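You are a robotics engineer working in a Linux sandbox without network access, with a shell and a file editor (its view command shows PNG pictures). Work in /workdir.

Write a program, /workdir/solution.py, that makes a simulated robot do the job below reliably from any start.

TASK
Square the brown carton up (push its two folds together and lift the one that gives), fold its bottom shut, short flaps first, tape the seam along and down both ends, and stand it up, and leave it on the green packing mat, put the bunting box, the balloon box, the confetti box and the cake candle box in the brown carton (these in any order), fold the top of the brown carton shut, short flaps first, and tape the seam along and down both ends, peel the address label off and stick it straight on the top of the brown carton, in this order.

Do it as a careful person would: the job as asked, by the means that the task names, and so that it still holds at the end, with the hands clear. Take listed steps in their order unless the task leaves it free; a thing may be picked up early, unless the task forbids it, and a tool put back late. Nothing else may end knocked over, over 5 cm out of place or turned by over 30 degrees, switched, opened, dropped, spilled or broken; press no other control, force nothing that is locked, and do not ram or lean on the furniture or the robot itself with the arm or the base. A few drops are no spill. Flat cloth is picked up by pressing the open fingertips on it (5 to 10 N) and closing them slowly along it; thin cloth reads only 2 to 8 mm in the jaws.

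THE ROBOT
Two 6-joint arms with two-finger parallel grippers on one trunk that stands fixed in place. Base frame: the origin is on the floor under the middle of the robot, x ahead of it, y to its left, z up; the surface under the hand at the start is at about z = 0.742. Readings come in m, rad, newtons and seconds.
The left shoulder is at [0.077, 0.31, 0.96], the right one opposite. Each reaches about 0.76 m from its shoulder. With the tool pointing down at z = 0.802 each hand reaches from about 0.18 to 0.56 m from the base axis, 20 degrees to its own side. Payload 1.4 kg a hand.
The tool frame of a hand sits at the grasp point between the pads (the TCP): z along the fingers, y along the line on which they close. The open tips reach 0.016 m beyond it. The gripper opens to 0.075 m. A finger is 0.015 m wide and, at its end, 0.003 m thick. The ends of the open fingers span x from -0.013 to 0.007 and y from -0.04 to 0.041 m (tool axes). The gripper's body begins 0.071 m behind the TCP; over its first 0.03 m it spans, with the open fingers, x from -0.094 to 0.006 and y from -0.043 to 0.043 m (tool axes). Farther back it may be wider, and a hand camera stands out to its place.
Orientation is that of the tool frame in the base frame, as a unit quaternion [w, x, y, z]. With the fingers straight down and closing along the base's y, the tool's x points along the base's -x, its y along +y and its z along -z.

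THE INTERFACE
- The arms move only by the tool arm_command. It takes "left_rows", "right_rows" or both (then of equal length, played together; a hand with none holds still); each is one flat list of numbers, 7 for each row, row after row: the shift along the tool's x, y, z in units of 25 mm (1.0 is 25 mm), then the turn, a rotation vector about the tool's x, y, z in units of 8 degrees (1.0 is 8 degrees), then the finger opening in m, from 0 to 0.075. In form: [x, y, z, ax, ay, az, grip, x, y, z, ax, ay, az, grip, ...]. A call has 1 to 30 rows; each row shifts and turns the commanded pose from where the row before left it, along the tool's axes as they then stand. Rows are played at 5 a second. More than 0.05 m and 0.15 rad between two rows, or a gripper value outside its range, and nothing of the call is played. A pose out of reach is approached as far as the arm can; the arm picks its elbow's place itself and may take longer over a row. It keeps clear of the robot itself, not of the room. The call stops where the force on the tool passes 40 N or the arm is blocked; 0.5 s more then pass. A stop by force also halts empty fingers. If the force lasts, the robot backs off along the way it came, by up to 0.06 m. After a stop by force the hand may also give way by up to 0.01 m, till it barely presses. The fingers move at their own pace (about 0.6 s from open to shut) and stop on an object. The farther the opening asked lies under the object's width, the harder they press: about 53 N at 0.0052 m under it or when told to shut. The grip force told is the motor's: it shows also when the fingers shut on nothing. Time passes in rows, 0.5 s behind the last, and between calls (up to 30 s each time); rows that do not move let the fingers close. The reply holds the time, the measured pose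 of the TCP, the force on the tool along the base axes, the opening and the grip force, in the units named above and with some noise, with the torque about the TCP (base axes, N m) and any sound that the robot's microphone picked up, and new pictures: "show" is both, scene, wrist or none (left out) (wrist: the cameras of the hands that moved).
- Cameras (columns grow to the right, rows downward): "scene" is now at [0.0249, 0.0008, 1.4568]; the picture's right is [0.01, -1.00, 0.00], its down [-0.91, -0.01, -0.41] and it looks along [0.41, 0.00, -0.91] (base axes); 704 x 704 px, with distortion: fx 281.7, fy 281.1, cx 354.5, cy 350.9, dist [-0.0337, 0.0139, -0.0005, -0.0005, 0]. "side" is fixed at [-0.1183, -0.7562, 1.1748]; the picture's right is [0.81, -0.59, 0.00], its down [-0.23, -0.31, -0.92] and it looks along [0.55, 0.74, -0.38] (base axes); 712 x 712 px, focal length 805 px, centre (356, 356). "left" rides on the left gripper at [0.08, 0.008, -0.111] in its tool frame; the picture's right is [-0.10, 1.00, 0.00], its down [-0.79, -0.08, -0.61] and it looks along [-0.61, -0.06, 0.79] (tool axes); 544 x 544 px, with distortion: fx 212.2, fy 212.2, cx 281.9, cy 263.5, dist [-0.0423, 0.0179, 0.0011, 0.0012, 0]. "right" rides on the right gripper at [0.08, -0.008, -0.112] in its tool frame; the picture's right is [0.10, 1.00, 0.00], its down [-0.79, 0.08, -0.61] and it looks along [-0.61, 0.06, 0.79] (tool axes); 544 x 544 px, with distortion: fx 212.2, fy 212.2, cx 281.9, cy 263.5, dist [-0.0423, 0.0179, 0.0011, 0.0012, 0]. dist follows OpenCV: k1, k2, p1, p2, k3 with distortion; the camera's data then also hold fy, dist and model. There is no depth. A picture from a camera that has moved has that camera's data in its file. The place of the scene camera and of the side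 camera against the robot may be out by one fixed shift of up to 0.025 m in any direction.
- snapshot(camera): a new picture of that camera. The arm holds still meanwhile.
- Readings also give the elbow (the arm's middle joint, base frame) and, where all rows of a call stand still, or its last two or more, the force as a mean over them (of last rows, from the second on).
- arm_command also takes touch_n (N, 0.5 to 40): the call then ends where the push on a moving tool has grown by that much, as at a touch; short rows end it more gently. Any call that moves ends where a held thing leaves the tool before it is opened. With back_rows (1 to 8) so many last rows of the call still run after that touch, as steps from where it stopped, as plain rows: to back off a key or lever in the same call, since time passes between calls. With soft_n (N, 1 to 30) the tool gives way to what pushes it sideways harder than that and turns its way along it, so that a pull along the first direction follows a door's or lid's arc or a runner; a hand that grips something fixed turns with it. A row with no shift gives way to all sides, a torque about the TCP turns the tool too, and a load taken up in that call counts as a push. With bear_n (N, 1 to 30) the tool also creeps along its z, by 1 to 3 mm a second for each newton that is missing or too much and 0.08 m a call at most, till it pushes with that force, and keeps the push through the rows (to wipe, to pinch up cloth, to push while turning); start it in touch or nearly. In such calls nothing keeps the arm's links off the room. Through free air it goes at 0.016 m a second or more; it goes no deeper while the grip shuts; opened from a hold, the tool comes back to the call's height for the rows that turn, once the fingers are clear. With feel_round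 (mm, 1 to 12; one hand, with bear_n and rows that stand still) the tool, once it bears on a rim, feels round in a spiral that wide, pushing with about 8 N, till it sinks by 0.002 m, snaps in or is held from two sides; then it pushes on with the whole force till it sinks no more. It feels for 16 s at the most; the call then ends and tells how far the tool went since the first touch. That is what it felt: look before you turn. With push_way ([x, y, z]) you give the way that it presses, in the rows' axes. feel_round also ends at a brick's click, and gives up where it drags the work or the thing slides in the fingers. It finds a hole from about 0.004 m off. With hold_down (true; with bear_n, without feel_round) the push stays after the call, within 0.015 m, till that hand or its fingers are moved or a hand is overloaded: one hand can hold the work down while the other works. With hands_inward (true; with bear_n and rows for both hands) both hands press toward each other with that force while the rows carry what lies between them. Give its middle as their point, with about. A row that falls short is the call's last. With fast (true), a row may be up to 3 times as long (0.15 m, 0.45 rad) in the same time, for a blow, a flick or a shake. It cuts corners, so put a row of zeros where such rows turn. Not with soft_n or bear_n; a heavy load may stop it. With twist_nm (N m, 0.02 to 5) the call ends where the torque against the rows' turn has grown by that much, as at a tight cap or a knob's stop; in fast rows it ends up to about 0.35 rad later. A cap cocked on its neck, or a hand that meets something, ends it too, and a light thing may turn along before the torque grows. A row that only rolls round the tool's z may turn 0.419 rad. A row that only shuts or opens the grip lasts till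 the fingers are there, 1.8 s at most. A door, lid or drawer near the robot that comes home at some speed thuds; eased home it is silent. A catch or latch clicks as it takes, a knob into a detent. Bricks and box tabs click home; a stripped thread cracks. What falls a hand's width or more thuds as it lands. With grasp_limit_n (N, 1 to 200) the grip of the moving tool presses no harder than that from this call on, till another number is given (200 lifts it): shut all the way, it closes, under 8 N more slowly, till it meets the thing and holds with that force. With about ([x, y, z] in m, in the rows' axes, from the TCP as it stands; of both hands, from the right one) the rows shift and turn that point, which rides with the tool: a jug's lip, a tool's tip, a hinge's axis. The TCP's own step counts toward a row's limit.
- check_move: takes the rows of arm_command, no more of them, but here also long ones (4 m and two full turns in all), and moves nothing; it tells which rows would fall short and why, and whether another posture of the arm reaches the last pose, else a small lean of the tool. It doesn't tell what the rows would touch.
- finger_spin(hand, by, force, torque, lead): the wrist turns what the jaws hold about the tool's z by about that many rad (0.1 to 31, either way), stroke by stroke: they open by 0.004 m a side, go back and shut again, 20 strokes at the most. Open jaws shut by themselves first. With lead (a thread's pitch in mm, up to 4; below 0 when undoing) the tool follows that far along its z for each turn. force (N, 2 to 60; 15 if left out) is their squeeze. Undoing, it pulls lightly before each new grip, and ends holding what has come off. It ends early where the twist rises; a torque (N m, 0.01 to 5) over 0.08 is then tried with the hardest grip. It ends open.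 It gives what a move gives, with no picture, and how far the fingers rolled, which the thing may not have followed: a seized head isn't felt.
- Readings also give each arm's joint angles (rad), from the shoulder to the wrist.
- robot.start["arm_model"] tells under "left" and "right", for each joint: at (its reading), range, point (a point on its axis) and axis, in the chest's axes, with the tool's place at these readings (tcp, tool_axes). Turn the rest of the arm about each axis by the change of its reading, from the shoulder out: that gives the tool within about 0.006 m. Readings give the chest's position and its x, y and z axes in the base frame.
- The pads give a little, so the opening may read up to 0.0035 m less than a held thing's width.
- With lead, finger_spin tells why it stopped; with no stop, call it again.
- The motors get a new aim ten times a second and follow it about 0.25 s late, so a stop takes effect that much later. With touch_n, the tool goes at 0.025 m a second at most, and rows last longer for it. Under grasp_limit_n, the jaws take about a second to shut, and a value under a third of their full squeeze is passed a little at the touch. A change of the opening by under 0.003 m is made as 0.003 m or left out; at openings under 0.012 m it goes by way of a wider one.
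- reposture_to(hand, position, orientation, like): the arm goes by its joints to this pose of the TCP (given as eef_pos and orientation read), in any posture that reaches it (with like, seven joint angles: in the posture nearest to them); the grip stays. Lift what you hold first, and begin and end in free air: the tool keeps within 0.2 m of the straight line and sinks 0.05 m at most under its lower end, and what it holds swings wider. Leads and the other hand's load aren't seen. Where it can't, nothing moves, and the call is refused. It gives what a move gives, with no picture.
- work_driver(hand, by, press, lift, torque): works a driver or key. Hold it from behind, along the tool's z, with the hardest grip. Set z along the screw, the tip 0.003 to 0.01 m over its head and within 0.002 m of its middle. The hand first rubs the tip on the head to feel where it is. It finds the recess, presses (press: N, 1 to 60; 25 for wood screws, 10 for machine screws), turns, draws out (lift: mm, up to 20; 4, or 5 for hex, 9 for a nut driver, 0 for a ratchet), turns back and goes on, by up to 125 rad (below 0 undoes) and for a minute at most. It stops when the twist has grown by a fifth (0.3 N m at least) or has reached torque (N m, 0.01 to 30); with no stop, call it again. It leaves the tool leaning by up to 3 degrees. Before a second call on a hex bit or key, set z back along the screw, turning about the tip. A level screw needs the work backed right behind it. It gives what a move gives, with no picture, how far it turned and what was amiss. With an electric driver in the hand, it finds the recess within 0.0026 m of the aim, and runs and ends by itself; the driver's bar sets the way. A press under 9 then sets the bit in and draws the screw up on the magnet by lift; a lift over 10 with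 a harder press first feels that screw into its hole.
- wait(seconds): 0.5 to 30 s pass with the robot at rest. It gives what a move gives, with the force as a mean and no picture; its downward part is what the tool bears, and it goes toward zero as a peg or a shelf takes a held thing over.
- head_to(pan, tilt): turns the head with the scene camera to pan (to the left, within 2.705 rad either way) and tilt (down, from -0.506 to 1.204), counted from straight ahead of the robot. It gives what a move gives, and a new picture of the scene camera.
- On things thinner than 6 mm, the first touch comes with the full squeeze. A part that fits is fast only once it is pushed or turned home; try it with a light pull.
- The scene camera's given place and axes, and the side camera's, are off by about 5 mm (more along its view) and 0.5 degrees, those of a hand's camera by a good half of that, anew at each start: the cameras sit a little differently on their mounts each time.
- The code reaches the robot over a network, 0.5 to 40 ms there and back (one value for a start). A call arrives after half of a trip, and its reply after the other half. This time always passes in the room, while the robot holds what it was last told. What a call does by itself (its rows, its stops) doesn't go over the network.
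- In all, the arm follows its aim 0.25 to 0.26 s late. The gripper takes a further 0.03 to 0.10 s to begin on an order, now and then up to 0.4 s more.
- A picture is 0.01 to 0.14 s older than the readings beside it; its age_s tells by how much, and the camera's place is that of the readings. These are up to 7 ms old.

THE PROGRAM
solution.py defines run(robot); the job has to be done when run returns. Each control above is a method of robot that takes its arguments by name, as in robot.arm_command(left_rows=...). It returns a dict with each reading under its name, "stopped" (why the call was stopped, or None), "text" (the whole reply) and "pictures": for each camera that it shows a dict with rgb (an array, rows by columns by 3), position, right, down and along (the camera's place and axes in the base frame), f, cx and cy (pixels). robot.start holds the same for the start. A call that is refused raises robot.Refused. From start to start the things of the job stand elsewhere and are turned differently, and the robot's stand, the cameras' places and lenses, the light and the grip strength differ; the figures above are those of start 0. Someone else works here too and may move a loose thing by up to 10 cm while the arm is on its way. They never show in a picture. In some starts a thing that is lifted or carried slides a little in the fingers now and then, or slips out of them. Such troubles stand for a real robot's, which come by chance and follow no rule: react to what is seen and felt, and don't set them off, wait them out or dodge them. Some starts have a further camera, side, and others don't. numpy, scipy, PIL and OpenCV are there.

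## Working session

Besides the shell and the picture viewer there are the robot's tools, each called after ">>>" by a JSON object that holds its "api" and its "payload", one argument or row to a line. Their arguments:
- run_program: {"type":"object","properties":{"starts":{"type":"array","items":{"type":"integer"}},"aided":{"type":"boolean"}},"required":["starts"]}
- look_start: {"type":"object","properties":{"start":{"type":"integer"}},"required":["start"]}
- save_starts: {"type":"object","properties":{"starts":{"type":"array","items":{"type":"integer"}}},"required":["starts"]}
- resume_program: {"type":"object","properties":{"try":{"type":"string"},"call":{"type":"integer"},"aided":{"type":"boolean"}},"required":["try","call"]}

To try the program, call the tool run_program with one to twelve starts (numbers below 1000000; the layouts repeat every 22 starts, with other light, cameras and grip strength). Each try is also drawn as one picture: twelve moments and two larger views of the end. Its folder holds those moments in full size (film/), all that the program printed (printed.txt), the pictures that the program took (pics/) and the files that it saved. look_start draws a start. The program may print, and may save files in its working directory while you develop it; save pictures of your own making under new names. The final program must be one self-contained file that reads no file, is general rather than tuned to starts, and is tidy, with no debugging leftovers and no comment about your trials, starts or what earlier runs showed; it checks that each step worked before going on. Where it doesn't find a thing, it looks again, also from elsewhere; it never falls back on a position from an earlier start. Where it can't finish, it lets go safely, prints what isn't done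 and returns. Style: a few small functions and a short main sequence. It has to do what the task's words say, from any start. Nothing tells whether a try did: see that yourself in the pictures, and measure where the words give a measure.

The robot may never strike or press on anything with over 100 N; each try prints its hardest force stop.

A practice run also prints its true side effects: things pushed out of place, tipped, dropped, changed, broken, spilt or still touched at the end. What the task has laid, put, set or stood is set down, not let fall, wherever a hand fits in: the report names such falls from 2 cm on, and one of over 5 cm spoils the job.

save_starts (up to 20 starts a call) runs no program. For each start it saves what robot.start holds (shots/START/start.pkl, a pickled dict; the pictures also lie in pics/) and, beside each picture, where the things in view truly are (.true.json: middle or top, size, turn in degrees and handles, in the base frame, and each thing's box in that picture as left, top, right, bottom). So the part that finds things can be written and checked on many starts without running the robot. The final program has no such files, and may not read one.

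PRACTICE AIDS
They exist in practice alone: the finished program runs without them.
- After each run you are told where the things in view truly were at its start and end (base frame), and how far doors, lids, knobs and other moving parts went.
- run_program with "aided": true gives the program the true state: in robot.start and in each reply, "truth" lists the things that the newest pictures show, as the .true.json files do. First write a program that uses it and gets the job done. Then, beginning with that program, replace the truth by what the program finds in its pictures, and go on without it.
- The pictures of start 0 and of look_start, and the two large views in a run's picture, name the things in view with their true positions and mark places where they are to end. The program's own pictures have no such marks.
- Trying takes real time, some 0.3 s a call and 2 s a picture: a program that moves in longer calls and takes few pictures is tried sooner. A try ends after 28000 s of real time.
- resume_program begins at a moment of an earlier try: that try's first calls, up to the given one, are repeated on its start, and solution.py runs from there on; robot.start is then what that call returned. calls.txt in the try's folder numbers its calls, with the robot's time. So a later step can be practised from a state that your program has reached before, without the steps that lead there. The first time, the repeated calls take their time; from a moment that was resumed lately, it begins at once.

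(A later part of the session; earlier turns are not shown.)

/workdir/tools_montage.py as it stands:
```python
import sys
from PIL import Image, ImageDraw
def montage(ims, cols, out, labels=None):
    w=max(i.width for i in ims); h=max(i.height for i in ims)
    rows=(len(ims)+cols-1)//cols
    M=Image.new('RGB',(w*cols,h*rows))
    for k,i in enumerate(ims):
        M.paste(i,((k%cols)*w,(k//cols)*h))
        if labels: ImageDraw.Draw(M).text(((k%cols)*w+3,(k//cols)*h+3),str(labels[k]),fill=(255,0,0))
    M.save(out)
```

```bash
cd /workdir && cat src/f_watch.py src/k_boxes.py src/l_label.py
```

```text
# ---------------------------------------------------------------- keeping an eye on the table

def head_view(rig):
    cam = Camera(rig.call("snapshot", camera="scene")["pictures"]["scene"])
    return View(cam.moved(rig.head_error, cam.p), np.vstack([hand.body(hand.pose) for hand in rig.hands]))


def find_thing(view, mat, name):
    if name == "feeder":
        return find_feeder(view, table_zone(view.cam, mat, (-0.15, 0), (0.42, 0.66)))
    zone = table_zone(view.cam, mat)
    return find_gun(view, zone) if name == "gun" else find_block(view, name, BOXES[name], zone)


def still_there(view, mat, name, thing):
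    """How well the picture agrees with the thing lying where it did, from 0 to 1."""
    zone = table_zone(view.cam, thing.p, (-0.2, -0.2), (0.2, 0.2)) & table_zone(view.cam, mat)
    if name == "gun":
        return view.agreement(reds_in(view, zone), [thing.p + points @ thing.R.T for points in GUN_PARTS[:2]])
    mask = view.patch("dark" if name == "feeder" else name, zone)
    return 0.0 if mask is None else view.agreement(mask, [thing.points(CORNERS)])


def reach_for(rig, hand, name, pose, blocks):
    """Bring the hand over the pose in which it is to grip this thing, and make sure that the thing is still there."""
    rig.travel(hand, raised(pose, 0.06), blocks)
    rig.settle({hand: raised(pose, 0.045)}, within=0.002)
    share = still_there(View(rig.look(hand)), rig.mat, name, rig.things[name])
    wrist_log(rig, hand, name, share)  # DEV
    if share < 0.45:
        raise Failed(f"the {name} has moved")


def find_flat_carton(view, mat):
    flat, votes = Carton(V(0, 0, MAT_TOP + BOARD), LYING), view.votes(view.coloured("carton"))
    mask = view.patch("carton", table_zone(view.cam, mat, (-0.3, -0.3), (0.25, 0.3)))
    if mask is None:
        return None
    return flat.placed(*best_place(view, mask, flat.middle[2], lambda p, R: view.match(votes, flat.placed(p, R).blocks()), np.arange(-150, 30, 10)))


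def outline(cam, carton, rim):
    """The pixels that the carton covers, and so many more round it."""
    hull = cv2.convexHull(cam.pixel(np.vstack([block.points(CORNERS) for block in carton.blocks()])).astype(np.int32))
    return cv2.dilate(cv2.fillConvexPoly(np.zeros(cam.image.shape[:2], np.uint8), hull, 1), np.ones((2 * rim + 1,) * 2)) > 0


def survey(rig):
    """Find the mat, measure the hands and the head against it, and find the things."""
    rig.swing({hand: parked(hand) for hand in rig.hands})
    for pan, tilt in ((0, 1.15), (0, 0.95), (0.3, 1.1), (-0.3, 1.1)):
        cam = Camera(rig.call("head_to", pan=pan, tilt=tilt)["pictures"]["scene"])
        if rig.mat is None:
            rig.mat = find_mat(cam)
            if rig.mat is None:
                continue
            calibrate(rig)
        fit = fit_to_mat(cam, rig.mat, cam.p, np.r_[[0.02] * 3, [0.012] * 3], rough=True)
        if fit is None:
            continue
        rig.head_error = fit[0]
        view = head_view(rig)
        found = {name: find_thing(view, rig.mat, name) for name in [*BOXES, "gun", "feeder"] if name not in rig.things}
        rig.things.update({name: thing for name, thing in found.items() if thing}, board=find_board(view, rig.mat))
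        rig.carton = find_flat_carton(view, rig.mat)
        if rig.carton and all(found.values()):
            drawn = view.coloured("carton") & ~outline(view.cam, rig.carton, 3) & table_zone(view.cam, rig.mat, (0.16, -0.42), (1.2, 0.5))
            rig.also_brown, rig.gun_home = cv2.dilate(drawn.astype(np.uint8), np.ones((3, 3))) > 0, rig.things["gun"]
            return
    raise Failed("not all things were found")


def carton_votes(rig, view):
    """For each pixel, 1 where it shows the carton, -1 where it doesn't, and 0 where it can't tell."""
    unknown = view.dark | np.any([view.coloured(name) for name in BOXES], 0)
    votes = view.votes(view.coloured("carton"), unknown) * ~rig.also_brown
    if "gun" in rig.things:
        roll = view.cam.pixel(rig.things["gun"].p + GUN_PARTS[2] * 1.15 @ rig.things["gun"].R.T)
        cv2.fillConvexPoly(votes, cv2.convexHull(roll.astype(np.int32)), 0)
    return votes


def misfit(view, votes, carton):
    """The pixels that speak against the carton standing so, as a share of those that it covers."""
    solids = [block.points(CORNERS) for block in carton.blocks()]
    brown, other = (cv2.erode((votes * sign > 0).astype(np.float32), np.ones((3, 3))) for sign in (1, -1))
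    brown *= outline(view.cam, carton, 25)
    return (view.cover(other, solids) + brown.sum() - view.cover(brown, solids)) / max(view.cover(abs(votes), solids), 1)


def confirm(rig, carton):
    """Make sure that the carton still stands where it was seen."""
    view = head_view(rig)
    wrong = misfit(view, carton_votes(rig, view), carton)
    say('   confirm %.3f' % wrong)  # DEV
    if wrong > 0.09:
        raise Failed("the carton has moved")


def follow_things(rig, view):
    """Find again those things on the table that no longer lie where they did."""
    for name in [*BOXES, "gun", "feeder"]:
        if name not in rig.stowed and (name not in rig.things or still_there(view, rig.mat, name, rig.things[name]) < 0.72):
            thing = find_thing(view, rig.mat, name)
            say('   refind', name, name in rig.things and (still_there(view, rig.mat, name, rig.things[name]), rig.things[name].p), thing and (still_there(view, rig.mat, name, thing), thing.p))  # DEV
            if thing and still_there(view, rig.mat, name, thing) > 0.6:
                rig.things[name] = thing


def tipped(carton):
    """The carton as it would lie or stand if it had tipped over toward the robot or away from it."""
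    for angle in (np.pi / 2, -np.pi / 2):
        fallen = carton.placed(carton.middle, rot(carton.seam * angle) @ carton.R)
        lowest = min(block.points(CORNERS)[:, 2].min() for block in fallen.blocks())
        yield fallen.but(p=fallen.p + (MAT_TOP - lowest) * Z)


def see(rig, expected, before=None):
    """Look how the carton stands now: as expected, as before, or else anywhere near."""
    view = head_view(rig)
    follow_things(rig, view)
    votes = carton_votes(rig, view)
    guesses = [expected] + [before] * (before is not None and not (before.like(expected, 0.01) and abs(before.skew - expected.skew) < 0.2))
    for far in (False, True):
        carton = max((fit_carton(view, votes, guess, far) for guess in guesses), key=lambda fit: fit[1])[0]
        seen_log(rig, view, votes, expected, before, carton)  # DEV
        if misfit(view, votes, carton) < 0.06:
            rig.carton = carton
            return carton
        guesses += [*tipped(guesses[-1])] * int(expected.skew > 60 * DEG)
    raise Failed("the carton doesn't show as it should")


# ---------------------------------------------------------------- the boxes

def box_grip(box, pitch, along, opening, roll=0):
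    """The pose that has the box between the pads, along so far from its middle, the fingers pointing down toward its x."""
    height = max(box.half[2] - 0.008, 0.019 - box.half[2] + 0.4 * opening * abs(np.sin(roll * DEG)))
    return box.p + box.R @ V(along, 0, height), box.R @ rot(roll * DEG * X) @ lean(0, pitch), opening


def both_ways(box):
    return box, Block(box.p, box.R @ rot(np.pi * Z), box.half)


def filling(box):
    """Balls of no size all over the box."""
    return np.column_stack([box.points(np.array(list(product((-1, -0.5, 0, 0.5, 1), (-1, 0, 1), (-1, 1))))), np.zeros(30)])


def take_box(rig, hand, name, pose, blocks):
    """Grip the box in this pose and lift it."""
    reach_for(rig, hand, name, pose, blocks)
    rig.move({hand: [pose]}, speed=0.08, rest=1)
    rig.grip(hand, 0.0, grasp_limit_n=12)
    check_grip(hand, name)
    corners = rig.things.pop(name).points(np.array(list(product((-1, 0, 1), (-1, 1), (-1, 1)))))
    hand.hold(np.column_stack([(corners - pose[0]) @ pose[1], np.zeros(len(corners))]), 0.4, source=pose)
    rig.move({hand: [raised(pose, 0.06)[:2]]}, speed=0.1)
    check_grip(hand, name)


def check_grip(hand, name):
    if abs(hand.opening + 0.001 - BOXES[name][1]) > 0.005:
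        raise Failed(f"the {name} isn't in the fingers")


def easy_to_take(hand, box, around):
    """Whether the slanting grip with which a box is laid in the carton has room here."""
    return any(margin(hand, [pick, raised(pick, 0.06)], around, floor=0.006) > 0.006
               for pick in [box_grip(side, 50, 0.015, OPEN) for side in both_ways(box)])


def lies_well(rig, hand, name, box, reserved):
    """Whether a box that lies so is out of the reserved blocks, and easy to take."""
    others = [thing for key, thing in rig.things.items() if key != name]
    return min(block.clearance(filling(box)) for block in reserved) > 0.004 and easy_to_take(hand, box, others + reserved[1:])


def set_aside(rig, carton, hand, name, reserved):
    """Move the box to the nearest spot where it lies well."""
    box, blocks = rig.things[name], carton.blocks()
    others = [thing for key, thing in rig.things.items() if key != name]

    def free(there):
        P, roomy = filling(there)[:, :3] - rig.mat, Block(there.p, there.R, there.half + (0.008, 0.008, 0))
        return (P[:, 0].min() > -0.185 and abs(P[:, 1]).max() < 0.625
                and min(block.clearance(filling(there)) for block in others + blocks) > 0.035 and lies_well(rig, hand, name, roomy, reserved))

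    spots = [Block(V(x, hand.s * y, box.p[2]), rot(yaw * DEG * Z), box.half)
             for x in rig.mat[0] + np.arange(-0.15, 0.2, 0.02) for y in np.arange(0.25, 0.71, 0.025) for yaw in (0, 90, 45, -45)]
    spots.sort(key=lambda there: np.linalg.norm(there.p - box.p) - 0.5 * abs(there.p[1]))
    picks = [(pitch, box_grip(start, pitch, 0, OPEN, roll))
             for roll in (0, 12, -12, 22, -22) for pitch in (85, 65, 45) for start in both_ways(box)]
    picks = [(pitch, pick) for pitch, pick in picks if margin(hand, [raised(pick, 0.06), pick], others + blocks) > 0.004][:3]
    ways = ([pick, *[raised(box_grip(end, pitch, 0, OPEN), height) for height in (0.06, 0.002)]]
            for there in filter(free, spots) for pitch, pick in picks for end in both_ways(there))
    pick, _, place = choose(hand, ways, others + blocks, enough=0.004)
    take_box(rig, hand, name, pick, blocks)
    set_down(rig, hand, place, blocks)
    return carton


def stowing(hand, carton, box, row):
    """Ways to lay a box flat in the carton's half that is farther from the hand, in the far row (1) or the near one (-1)."""
    onward, away = -hand.s * carton.seam, cross(carton.seam, Z)
    middle = carton.middle + onward * (LONG / 2 - 0.009 - box.half[0]) - (TALL / 2 - 1.5 * BOARD - box.half[2]) * Z
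    places = ((0.038, 15), (0.034, 12), (0.03, 8)) if row > 0 else ((0.027, 6), (0.023, 0))
    for (across, tilt), pitch, grip in product(places, (50, 45, 55, 40), (0.064, 0.056, 0.072)):
        there = Block(middle + row * across * away + box.half[1] * np.sin(tilt * DEG) * Z,
                      rot(row * tilt * DEG * -carton.seam) @ rot(bearing(onward) * Z), box.half)
        along = min(grip - (middle - carton.middle) @ onward, box.half[0] - 0.012)
        pose = box_grip(there, pitch, along, 2 * box.half[1] + 0.006)
        yield there, (pitch, along), [(pose[0] + height * Z - row * away * inward, *pose[1:])
                                      for height, inward in ((0.195, across), (0.14, across), (0.09, 0.7 * across), (0.045, 0.005), (0, 0))]


def stow(rig, carton, hand, name, row):
    """Put one box in the carton."""
    box, blocks = rig.things[name], carton.blocks()
    around = [thing for key, thing in rig.things.items() if key != name] + blocks
    inside = blocks + [Block(carton.spot(*block.p), carton.R @ block.R, block.half) for block in rig.stowed.values()]
    offers = []
    for there, grip, path in stowing(hand, carton, box, row):
        room = margin(hand, path, inside, floor=-0.005)
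        for side in both_ways(box):
            pick = box_grip(side, *grip, OPEN)
            offers.append((min(room + 0.005, margin(hand, [pick, raised(pick, 0.06)], around)), pick, there, path))
    room, pick, there, path = max(offers, key=lambda offer: offer[0])
    say('   stow', name, '%.3f' % room, why(hand, path, inside), '|', why(hand, [pick, raised(pick, 0.06)], around))  # DEV
    if room < -0.003:
        raise Failed(f"there is no room to put the {name} in")
    take_box(rig, hand, name, pick, blocks)
    rig.travel(hand, (*path[0][:2], 0.0), blocks)
    rig.settle({hand: path[0][:2]}, within=0.002)
    confirm(rig, carton)
    rig.move({hand: [pose[:2] for pose in path[1:]]}, speed=0.08, rest=1)
    check_grip(hand, name)
    hand.hold()
    rig.stowed[name] = Block((V(*there.p[:2], MAT_TOP + 2 * BOARD + box.half[2]) - carton.p) @ carton.R,
                             carton.R.T @ rot(bearing(carton.seam) * Z), box.half - 0.004 * Y)
    rig.grip(hand, path[-1][2])
    rig.move({hand: path[-2::-1]}, speed=0.1)
    return carton


# ---------------------------------------------------------------- the label

TAB, FREE = 0.013, 0.078
LABEL_BALLS = np.array([(x, y, 0.1, 0.01) for x in (-0.03, 0.03) for y in (-0.04, 0.04)])


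def label_spot(carton):
    return carton.top + 0.033 * cross(Z, carton.seam)


def laying(carton, pitch, camera):
    """The path that brings the pinched label down along the seam, its free end first, and then draws the fingers out."""
    s = carton.seam
    R, end = lean(bearing(-s) / DEG, pitch, camera), label_spot(carton) - s * LABEL[0] / 2
    way = [tips(end + FREE * (s * np.cos(a) + Z * np.sin(a)) - R[:, 2] * (LABEL[0] - TAB - FREE), R)
           for a in np.linspace(pitch + 30, 0, 7) * DEG]
    return [raised(way[0], 0.03), *way, (way[-1][0] + 0.03 * s, R, 0.012), (way[-1][0] + 0.045 * s + 0.03 * Z, R, 0.012)]


def peeling(label, pitch, camera):
    """The path that pinches the end of the label that stands out from the feeder, and draws the label up and off."""
    onward = label.R[:, 0]
    tab = label.p - onward * (LABEL[0] / 2 - TAB)
    pinch = tips(tab, lean(bearing(onward) / DEG, pitch, camera), 0.03)
    step = onward * (1 - np.cos((pitch + 10) * DEG)) + Z * np.sin((pitch + 10) * DEG)
    return [backed(pinch, 0.04), pinch, tips(tab + 0.1 * step, pinch[1]), tips(tab + 0.1 * step + 0.08 * Z, pinch[1])]


def peel(rig, label, path, blocks):
    hand = rig.left
    rig.travel(hand, path[0], [*blocks, label])
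    rig.settle({hand: path[0]})
    rig.move({hand: path[1:2]}, speed=0.05, rest=1)
    rig.grip(hand, 0.0, grasp_limit_n=200)
    rig.move({hand: path[2:]}, speed=0.05, rest=1)
    hand.hold(LABEL_BALLS)


def stick(rig, carton, lay):
    """Lay the held label down along the path, let go of it under the other hand's fingers, and rub it down."""
    left, right = rig.hands
    s, blocks, middle = carton.seam, carton.blocks(), label_spot(carton)

    def rub(along, opening, force=5, height=0.003):
        return pushing(tips(middle + along * s + height * Z, R, opening), -force * Z)

    def wipe(start, end, opening):
        return [rub(start, opening, 0, 0.013), rub(start, opening, 0), rub(start, opening), rub(end, opening), rub(end, opening, 0, 0.013)]

    rig.travel(left, lay[0], blocks)
    rig.settle({left: lay[0]})
    left.hold()
    rig.move({left: lay[1:-2]}, speed=0.04, rest=1)
    tell(rig, 'laid')  # DEV
    R = choose(right, [[tips(middle + along * s + 0.003 * Z, lean(bearing(s) / DEG - turn, pitch), 0.05) for along in (-0.015, -0.053, 0.053)]
                       for turn in (0, 20) for pitch in (50, 60, 40)], list(rig.things.values()), [*bodies(left, lay[-3:-1]), left.body(parked(left))],
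               enough=0.012)[0][1]
    rig.travel(right, rub(-0.015, 0.05, 0, 0.03)[:3], blocks)
    rig.move({right: wipe(-0.015, -0.053, 0.05) + [rub(-0.015, 0.05, 0, 0.013), rub(-0.015, 0.05, 0), rub(-0.015, 0.05)]}, speed=0.05, rest=1)
    rig.grip(left, 0.012)
    rig.move({left: lay[-2:]}, speed=0.04)
    tell(rig, 'away')  # DEV
    park(rig, left, carton)
    rig.move({right: [rub(-0.015, 0.05, 0, 0.013), *wipe(0.053, -0.053, 0.05), *wipe(0.053, -0.053, 0.016), rub(-0.053, 0.016, 0, 0.04)]}, speed=0.05)
    return carton


def put_label(rig, carton, label):
    hand, things, ways = rig.left, list(rig.things.values()), []
    around = [thing for name, thing in rig.things.items() if name != "feeder"] + carton.blocks()
    for camera in (-90, 90):
        with contextlib.suppress(Failed):
            take = choose(hand, [peeling(label, pitch, camera) for pitch in (30, 22, 15, 8)], around, enough=0.015)
            lay = choose(hand, [laying(carton, pitch, camera) for pitch in (25, 30, 20, 16)], things, enough=0.015)
            ways.append((min(margin(hand, take, around), margin(hand, lay, things), 0.015) - 0.01 * take[0][1][2, 2], take, lay))
    if not ways:
        raise Failed("the label can't be reached")
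    _, take, lay = max(ways, key=lambda way: way[0])
    say('   label', '%.3f' % _, np.arcsin([-take[0][1][2, 2], -lay[0][1][2, 2]]) / DEG, take[0][1][:, 0], why(hand, take, around), '|', why(hand, lay, things))  # DEV
    peel(rig, label, take, carton.blocks())
    return stick(rig, carton, lay)
```

```bash
cd /workdir && cat src/f_see.py; cat mont.py | head -30; ls runs/072_start7 | head -50; ls runs/072_start7/pics | wc -l
```

```text
# ---------------------------------------------------------------- fitting models to a picture

HUES = {"carton": (15, 41, 0.2), "red": (345, 372, 0.42), "bunting box": (315, 350, 0.14), "cake candle box": (200, 240, 0.25),
        "balloon box": (85, 142, 0.18), "confetti box": (43, 62, 0.35), "mat": (146, 178, 0.22)}
EDGES = np.array([a + (b - a) * np.linspace(0, 1, 13)[:, None] for a, b in product(CORNERS, CORNERS) if (b - a).sum() == abs(b - a).sum() == 2])


class View:
    """What a picture shows of colours and edges, but for the parts that the given balls hide."""

    def __init__(self, cam, hiding=()):
        self.cam, hidden = cam, np.zeros(cam.image.shape[:2], np.uint8)
        self.hue, self.strength, self.light = cv2.split(cv2.cvtColor(cv2.GaussianBlur(cam.image, (0, 0), 0.6), cv2.COLOR_RGB2HSV))
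        for *p, radius in hiding:
            depth = (p - cam.p) @ cam.R[:, 2]
            if depth > 0.15:
                cv2.circle(hidden, cam.pixel(p).astype(int).tolist(), int(cam.f[0] * (radius + 0.012) / depth * 1.2), 1, -1)
        self.dark = (self.light < 0.53) & (self.strength < np.where(abs(self.hue - 235) < 45, 0.38, 0.15))
        self.bare = hidden == 0
        shade = np.log(cv2.GaussianBlur(cam.image, (0, 0), 0.7) + 0.1)
        steep = np.hypot(cv2.Sobel(shade, -1, 1, 0), cv2.Sobel(shade, -1, 0, 1)).mean(2) / 8
        self.edges = (steep / (steep + 0.08) - 0.2).astype(np.float32) * self.bare

    def coloured(self, name):
        if name == "dark":
            return self.dark & self.bare
        low, high, least = HUES[name]
        return ((self.hue - low) % 360 < high - low) & (self.strength > least) & ~self.dark & self.bare

    def patch(self, name, zone):
        """The convex outline, filled, of the largest patch of this colour within the zone, or None."""
        mask = self.coloured(name) & zone
        count, parts = cv2.connectedComponents(cv2.morphologyEx(mask.astype(np.uint8), cv2.MORPH_CLOSE, np.ones((5, 5))))
        sizes = np.bincount(parts[mask], minlength=count + 1)
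        if sizes.max() < 40:
            return None
        outline = cv2.convexHull(cv2.findNonZero((parts == sizes.argmax()).astype(np.uint8)))
        return cv2.fillConvexPoly(np.zeros(mask.shape, np.uint8), outline, 1) > 0

    def votes(self, mask, unknown=False):
        return (np.where(mask, 1, -1) * (self.bare & ~(unknown & ~mask))).astype(np.float32)

    def cover(self, votes, solids):
        """The sum of the votes under the outlines of these convex solids."""
        outlines = [cv2.convexHull((self.cam.pixel(points) * 16).clip(-1e5, 1e5).astype(np.int32)) for points in solids]
        every = np.vstack(outlines)[:, 0] // 16
        (left, top), (right, bottom) = np.maximum(every.min(0) - 1, 0), every.max(0).clip(0) + 3
        votes = votes[top:bottom, left:right]
        canvas = np.zeros(votes.shape, np.uint8)
        for outline in outlines if votes.size else ():
            cv2.fillConvexPoly(canvas, outline - np.int32([left, top]) * 16, 255, cv2.LINE_AA, 4)
        return float((canvas * votes).sum()) / 255

    def agreement(self, mask, solids):
        """The share that the mask and the outlines of these solids have in common, dark parts left aside."""
        votes = self.votes(mask, self.dark)
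        return self.cover(np.maximum(votes, 0), solids) / max(1, (votes > 0).sum() - self.cover(np.minimum(votes, 0), solids))

    def along_edges(self, blocks):
        """How well the edges of these blocks, as far as they don't hide each other, lie on the picture's edges."""
        P = np.concatenate([block.points(EDGES[block.half[abs(EDGES[:, 0] - EDGES[:, 1]).argmax(1)] > 0.005]) for block in blocks])
        uv, rays = self.cam.pixel(P), ((P[:, 1:] + P[:, :-1]) / 2 - self.cam.p).reshape(-1, 3)
        seen = np.ones(len(rays), bool)
        for block in blocks:
            d, eye = block.R.T @ rays.T + 1e-9, ((self.cam.p - block.p) @ block.R)[:, None]
            middle, half = -eye / d, block.half[:, None] / abs(d)
            enter = (middle - half).max(0)
            seen &= (enter > (middle + half).min(0)) | (enter > 0.999)
        values = np.nan_to_num(sample(self.edges, (uv[:, 1:] + uv[:, :-1]) / 2)) * np.linalg.norm(np.diff(uv, axis=1), axis=2)
        return float(values.ravel() @ seen)

    def match(self, votes, blocks, weight=4):
        return self.cover(votes, [block.points(CORNERS) for block in blocks]) + weight * self.along_edges(blocks)


def search(score, spread, rounds=24, count=40):
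    """The numbers, within some spreads of zero, that score best: each round draws new ones round the last round's best."""
    chance, mean, cov = np.random.default_rng(0), np.zeros(len(spread)), np.diag(np.square(spread))
    for _ in range(rounds):
        tries = np.vstack([mean, chance.multivariate_normal(mean, cov, count)])
        best = tries[np.argsort([-score(x) for x in tries])[:count // 5]]
        mean, cov = best.mean(0), 0.6 * cov + 0.4 * (best - mean).T @ (best - mean) / len(best)
    return mean


def best_place(view, mask, height, score, yaws):
    """The point at this height and the axes that score best, starting from the middle of the mask."""
    p = view.cam.on_level(np.argwhere(mask).mean(0)[::-1], height)
    yaw = max(yaws * DEG, key=lambda yaw: score(p, rot(yaw * Z)))
    x = search(lambda x: score(p + (x[0], x[1], 0), rot((yaw + x[2]) * Z)), (0.008, 0.008, 0.12), 16, 30)
    return p + (x[0], x[1], 0), rot((yaw + x[2]) * Z)


# ---------------------------------------------------------------- finding the things

BOXES = {"cake candle box": V(0.085, 0.045, 0.022), "bunting box": V(0.1, 0.052, 0.03),
         "balloon box": V(0.08, 0.05, 0.036), "confetti box": V(0.07, 0.05, 0.035)}
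FEEDER, LABEL, GUN_SIZE = V(0.118, 0.12, 0.075), V(0.114, 0.076), V(0.307, 0.125, 0.058)
BOARD_LEAN = 28 * DEG
RING = np.array([(np.cos(a), np.sin(a), z) for a in np.arange(20) * np.pi / 10 for z in (-1, 1)])
GUN_PARTS = (CORNERS * (0.0624, 0.009, 0.013) + (-0.088, -0.0146, 0.0046), RING * (0.034, 0.034, 0) + (0.0363, 0.0106, 0.0264),
             RING * (0.0536, 0.0536, 0.024) + (0.0363, 0.0106, 0.0033))


class Gun(Block):
    """The tape gun on its side: x from the handle to the nose, y toward the roll."""

    def __init__(self, p, R):
        super().__init__(p, R, GUN_SIZE / 2)
        self.parts = [Block(p + R @ middle, R, half) for middle, half in (
            ((-0.088, -0.0175, 0), (0.066, 0.02, 0.022)), ((0.036, 0.01, 0), (0.054, 0.054, 0.029)), ((0.11, -0.035, 0), (0.045, 0.028, 0.029)))]

    def clearance(self, balls):
        return min(part.clearance(balls) for part in self.parts)


def table_zone(cam, mat, low=(-0.22, -0.66), high=(0.42, 0.66)):
    """The pixels that show this part of the table."""
    rows, columns = cam.image.shape[:2]
    rays = cam.ray(np.stack(np.meshgrid(np.arange(2.0, columns, 4), np.arange(2.0, rows, 4)), -1))
    P = (cam.p + rays * (mat[2] - cam.p[2]) / np.minimum(rays[..., 2:], -1e-3) - mat)[..., :2]
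    return cv2.resize(((P > low) & (P < high)).all(2).astype(np.uint8), (columns, rows), interpolation=cv2.INTER_NEAREST) > 0


def find_mat(cam):
    """The middle of the mat's top, going by the camera's given place, or None."""
    mask = View(cam).coloured("mat") & table_zone(cam, V(0.5, 0, TABLE_TOP), (-0.3, -0.45), (0.35, 0.45))
    P = cam.on_level(np.argwhere(cv2.erode(mask.astype(np.uint8), np.ones((2, 2))))[:, ::-1] - 0.5, MAT_TOP) if mask.sum() > 800 else []
    return np.percentile(P, (0.5, 99.5), axis=0).mean(0) if len(P) > 300 else None


def find_block(view, colour, size, zone, yaws=np.arange(-90, 90, 15), more=lambda block: []):
    """The block of this size and colour that lies on the table, or None; more gives further blocks that show their edges with it."""
    mask = view.patch(colour, zone)
    if mask is None:
        return None
    votes = view.votes(mask, view.dark)

    def score(p, R):
        block = Block(p, R, size / 2)
        return view.cover(votes, [block.points(CORNERS)]) + 4 * view.along_edges([block, *more(block)])

    block = Block(*best_place(view, mask, TABLE_TOP + size[2] / 2, score, yaws), size / 2)
    return block if view.agreement(mask, [block.points(CORNERS)]) > 0.5 else None


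def label_on(feeder):
    return Block(feeder.points(V(-0.44, 0, 1.01)), feeder.R, V(*LABEL / 2, 0.0002))


def find_feeder(view, zone):
    """The label feeder, its x along the label from the end that stands out, or None."""
    return find_block(view, "dark", FEEDER, zone, np.arange(-180, 180, 4), lambda feeder: [label_on(feeder)])


def reds_in(view, zone):
    return cv2.morphologyEx((view.coloured("red") & zone).astype(np.uint8), cv2.MORPH_OPEN, np.ones((3, 3))) > 0


def find_gun(view, zone):
    """The gun as it lies on its side, found by its red handle and hub and its roll of tape, or None."""
    red, origin = reds_in(view, zone), V(-0.03, -0.003, 0.012)
    if red.sum() < 100:
        return None
    reds, wholes = view.votes(view.coloured("red"), view.dark), view.votes(view.coloured("red") | view.coloured("carton"), view.dark)

    def score(p, R):
        handle, hub, roll = [p + (points - origin) @ R.T for points in GUN_PARTS]
        return view.cover(reds, [handle, hub]) + view.cover(wholes, [handle, roll])

    p, R = best_place(view, red, TABLE_TOP + GUN_SIZE[2] / 2 + origin[2], score, np.arange(-180, 180, 12))
    return Gun(p - R @ origin, R) if score(p, R) > 1.5 * red.sum() else None


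def find_board(view, mat):
    """The board that leans behind the mat, placed by its brown drawings; without them, the room where it could be."""
    brown = view.coloured("carton") & (view.strength > 0.27)
    _, parts, stats, _ = cv2.connectedComponentsWithStats(brown.astype(np.uint8))
    elsewhere = np.unique(parts[~table_zone(view.cam, mat, (0.165, -0.42), (1.2, 0.5)) | cv2.dilate(view.coloured("red").astype(np.uint8), np.ones((5, 5))) > 0])
    pixels = np.argwhere(~np.isin(parts, elsewhere) & (stats[parts, cv2.CC_STAT_AREA] > 30))[:, ::-1] * 1.0
    R, foot, width = rot(BOARD_LEAN * Y), mat + V(0.175, 0, 0), 0.26
    if len(pixels) > 300:
        foot[0] = np.percentile(view.cam.on_level(pixels, TABLE_TOP + 0.017)[:, 0], 0.5) - 0.012
        rays = view.cam.ray(pixels)
        across = view.cam.p[1] + rays[:, 1] * ((foot - view.cam.p) @ R[:, 0]) / (rays @ R[:, 0])
        foot[1], width = np.percentile(across, (1, 99)).mean(), 0.22
    return Block(foot + R @ V(0.01, 0, 0.15), R, V(0.01, width, 0.15))


def loose_flaps(carton):
    """The flaps whose angle a picture has to tell."""
    if abs(carton.R[2, 1]) < 0.5:
        return [(carton.facing(Z), TOP if carton.rigid else BOTTOM)]
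    return [(wall, carton.upper) for wall in (("front", "back") if carton.shut(carton.upper) else WALLS)]


def fit_carton(view, votes, guess, far=False):
    """The carton near guess that fits the picture best, and its score; with far, it may be well off."""
    flaps, skewing = loose_flaps(guess), not guess.rigid
    trust = np.r_[0.14, [0.2] * len(flaps)]

    def varied(x):
        bent = {key: min(guess.flaps[key] + angle, 91 * DEG) for key, angle in zip(flaps, x[4:])}
        carton = guess.but(skew=max(guess.skew + x[3] * skewing, 2 * DEG), flaps={**guess.flaps, **bent})
        return carton.placed(V(*(guess.middle[:2] + x[:2]), carton.middle[2]), rot(x[2] * Z) @ guess.R)

    def score(x):
        return view.match(votes, varied(x).blocks()) - 12 * np.log1p(np.square(x[3:] / trust)).sum()

    x = search(score, np.r_[V(0.05, 0.05, 0.3) if far else V(0.009, 0.009, 0.05), trust], 14, 40)
    for n, key in enumerate(flaps):
        x = max([x] + [np.where(np.arange(len(x)) == 4 + n, angle - guess.flaps[key], x) for angle in np.arange(-40, 91, 10) * DEG], key=score)
    x = x + search(lambda step: score(x + step), np.r_[0.003, 0.003, 0.02, trust / 2.5], 16, 40)
    return varied(x), score(x)
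#!/usr/bin/env python3
"""mont.py out cols size files...  (file may end in @x0,y0,x1,y1)"""
import sys
from PIL import Image, ImageDraw
out,cols,size=sys.argv[1],int(sys.argv[2]),int(sys.argv[3]); ims=[];L=[]
for f in sys.argv[4:]:
    f,_,c=f.partition('@'); i=Image.open(f).convert('RGB')
    if c: i=i.crop(tuple(map(int,c.split(','))))
    ims.append(i.resize((size,int(size*i.height/i.width)),Image.LANCZOS)); L.append(f.split('/')[-1][:-4])
from tools_montage import montage
montage(ims,cols,out,L)
calls.txt
cp_00.pkl
cp_01.pkl
cp_02.pkl
cp_03.pkl
cp_04.pkl
cp_05.pkl
cp_06.pkl
cp_07.pkl
cp_08.pkl
cp_09.pkl
cp_10.pkl
cp_11.pkl
cp_12.pkl
cp_13.pkl
cp_14.pkl
cp_15.pkl
cp_16.pkl
cp_17.pkl
cp_18.pkl
cp_19.pkl
cp_20.pkl
cp_21.pkl
cp_22.pkl
film
film.png
log.txt
pics
printed.txt
sees.pkl
solution.py
146
```

```bash
cd /workdir && sed -n 286,302p runs/072_start7/calls.txt | cut -c1-200; ls runs/072_start7/pics | tail -42 | tr '\n' ' '; echo; sed -n 260,275p runs/072_start15/calls.txt | cut -c1-260; sed -n 424,444p runs/072_start18/calls.txt | cut -c1-200;  sed -n 76,110p runs/072_start10/calls.txt | cut -c1-200
```

```text
286 665.5 s arm_command
287 665.5 s snapshot
288 668.7 s snapshot
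289 672.3 s arm_command
290 675.9 s arm_command
291 676.8 s arm_command
292 677.8 s arm_command
293 679.7 s arm_command
294 682.4 s arm_command
295 686.0 s arm_command
296 687.9 s arm_command
297 691.5 s arm_command
298 695.0 s arm_command
299 695.1 s snapshot
300 700.8 s snapshot
301 701.0 s snapshot
302 703.7 s snapshot
236_side.json 236_side.png 245_scene.json 245_scene.png 246_side.json 246_side.png 251_right.json 251_right.png 282_scene.json 282_scene.png 283_side.json 283_side.png 291_scene.json 291_scene.png 292_side.json 292_side.png 296_right.json 296_right.png 324_scene.json 324_scene.png 325_side.json 325_side.png 336_scene.json 336_scene.png 337_side.json 337_side.png 338_scene.json 338_scene.png 339_side.json 339_side.png 340_scene.json 340_scene.png 341_side.json 341_side.png 342_scene.json 342_scene.png 343_side.json 343_side.png 344_scene.json 344_scene.png 345_side.json 345_side.png 
260 549.8 s arm_command
261 551.7 s arm_command
262 556.1 s arm_command
263 559.2 s arm_command
264 561.3 s arm_command
265 564.3 s arm_command
266 570.9 s arm_command
267 575.4 s arm_command
268 578.1 s arm_command
269 579.4 s arm_command
270 580.1 s arm_command
271 585.6 s arm_command
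424 982.1 s arm_command
425 982.1 s snapshot
426 984.8 s snapshot
427 988.3 s arm_command
428 989.3 s arm_command
429 991.2 s arm_command
430 995.2 s arm_command
431 996.1 s arm_command
432 997.0 s arm_command
433 1001.9 s arm_command
434 1003.2 s arm_command
435 1004.7 s arm_command
436 1005.9 s arm_command
437 1007.4 s arm_command
438 1011.5 s arm_command
439 1014.9 s arm_command
440 1015.0 s snapshot
441 1017.7 s snapshot
442 1020.7 s arm_command
443 1020.7 s snapshot
444 1021.9 s arm_command
76 117.8 s arm_command
77 123.0 s arm_command
78 123.0 s snapshot
79 124.6 s arm_command
80 125.5 s arm_command
81 126.5 s arm_command
82 127.4 s arm_command
83 129.0 s arm_command
84 130.9 s arm_command
85 132.4 s arm_command
86 133.6 s arm_command
87 135.3 s arm_command
88 139.7 s arm_command
89 144.5 s arm_command
90 144.5 s snapshot
91 147.0 s snapshot
92 151.6 s arm_command
93 157.1 s arm_command
94 157.1 s snapshot
95 158.7 s arm_command
96 159.6 s arm_command
97 160.6 s arm_command
98 161.5 s arm_command
99 162.4 s arm_command
100 163.9 s arm_command
101 166.6 s arm_command
102 168.3 s arm_command
103 173.0 s arm_command
104 177.8 s arm_command
105 177.8 s snapshot
106 180.1 s snapshot
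107 181.0 s arm_command
108 187.1 s arm_command
109 189.2 s arm_command
110 190.7 s arm_command
```

```bash
cd /workdir && P=runs/072_start7/pics; ls $P | grep png | tail -24 | tr '\n' ' '; ./mont.py v/a.png 3 520 $P/282_scene.png@200,200,560,560 $P/324_scene.png@200,200,560,560 $P/336_scene.png@200,200,560,560 $P/283_side.png $P/325_side.png $P/337_side.png
```

```text
216_side.png 218_scene.png 235_scene.png 236_side.png 245_scene.png 246_side.png 251_right.png 282_scene.png 283_side.png 291_scene.png 292_side.png 296_right.png 324_scene.png 325_side.png 336_scene.png 337_side.png 338_scene.png 339_side.png 340_scene.png 341_side.png 342_scene.png 343_side.png 344_scene.png 345_side.png 
```

View /workdir/v/a.png

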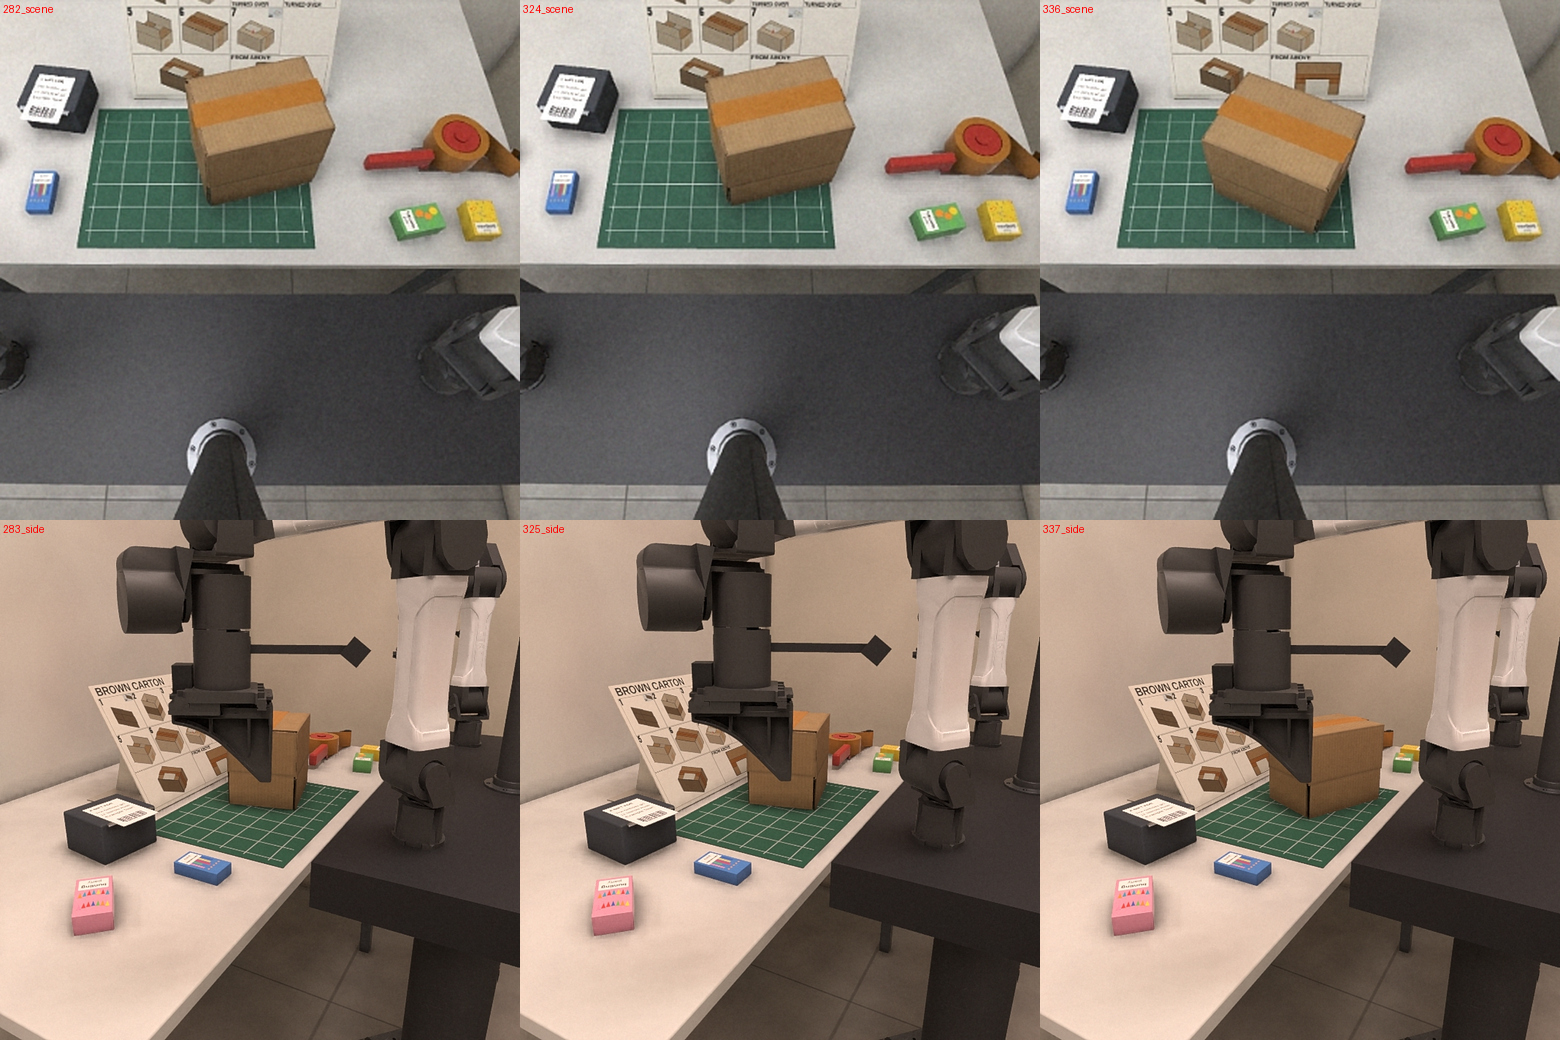

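```bash
cd /workdir && P=runs/072_start18/pics; ls $P | grep png | tail -46 | tr '\n' ' '; P2=runs/072_start10/pics;  ls $P2 | grep png | sed -n 34,52p | tr '\n' ' '
```

```text
387_side.png 390_left.png 396_scene.png 401_scene.png 402_side.png 405_right.png 412_scene.png 417_scene.png 418_side.png 422_right.png 428_scene.png 433_scene.png 434_side.png 436_scene.png 443_scene.png 444_side.png 446_scene.png 464_scene.png 465_side.png 479_scene.png 480_side.png 482_scene.png 489_scene.png 490_side.png 505_scene.png 506_side.png 508_scene.png 515_scene.png 516_side.png 532_scene.png 533_side.png 535_scene.png 542_scene.png 543_side.png 559_scene.png 560_side.png 562_scene.png 569_scene.png 570_side.png 586_scene.png 587_side.png 589_scene.png 596_scene.png 597_side.png 611_scene.png 612_side.png 140_side.png 150_scene.png 151_side.png 161_scene.png 162_side.png 172_scene.png 173_side.png 183_scene.png 184_side.png 194_scene.png 195_side.png 205_scene.png 206_side.png 216_scene.png 217_side.png 227_scene.png 228_side.png 238_scene.png 239_side.png 
```

```bash
cd /workdir && P=runs/072_start18/pics; C=260,180,500,420; ./mont.py v/a.png 4 400 $P/401_scene.png@$C $P/417_scene.png@$C $P/433_scene.png@$C $P/443_scene.png@$C $P/464_scene.png@$C $P/479_scene.png@$C $P/465_side.png@200,250,560,610 $P/480_side.png@200,250,560,610
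```

```text
(no output)
```

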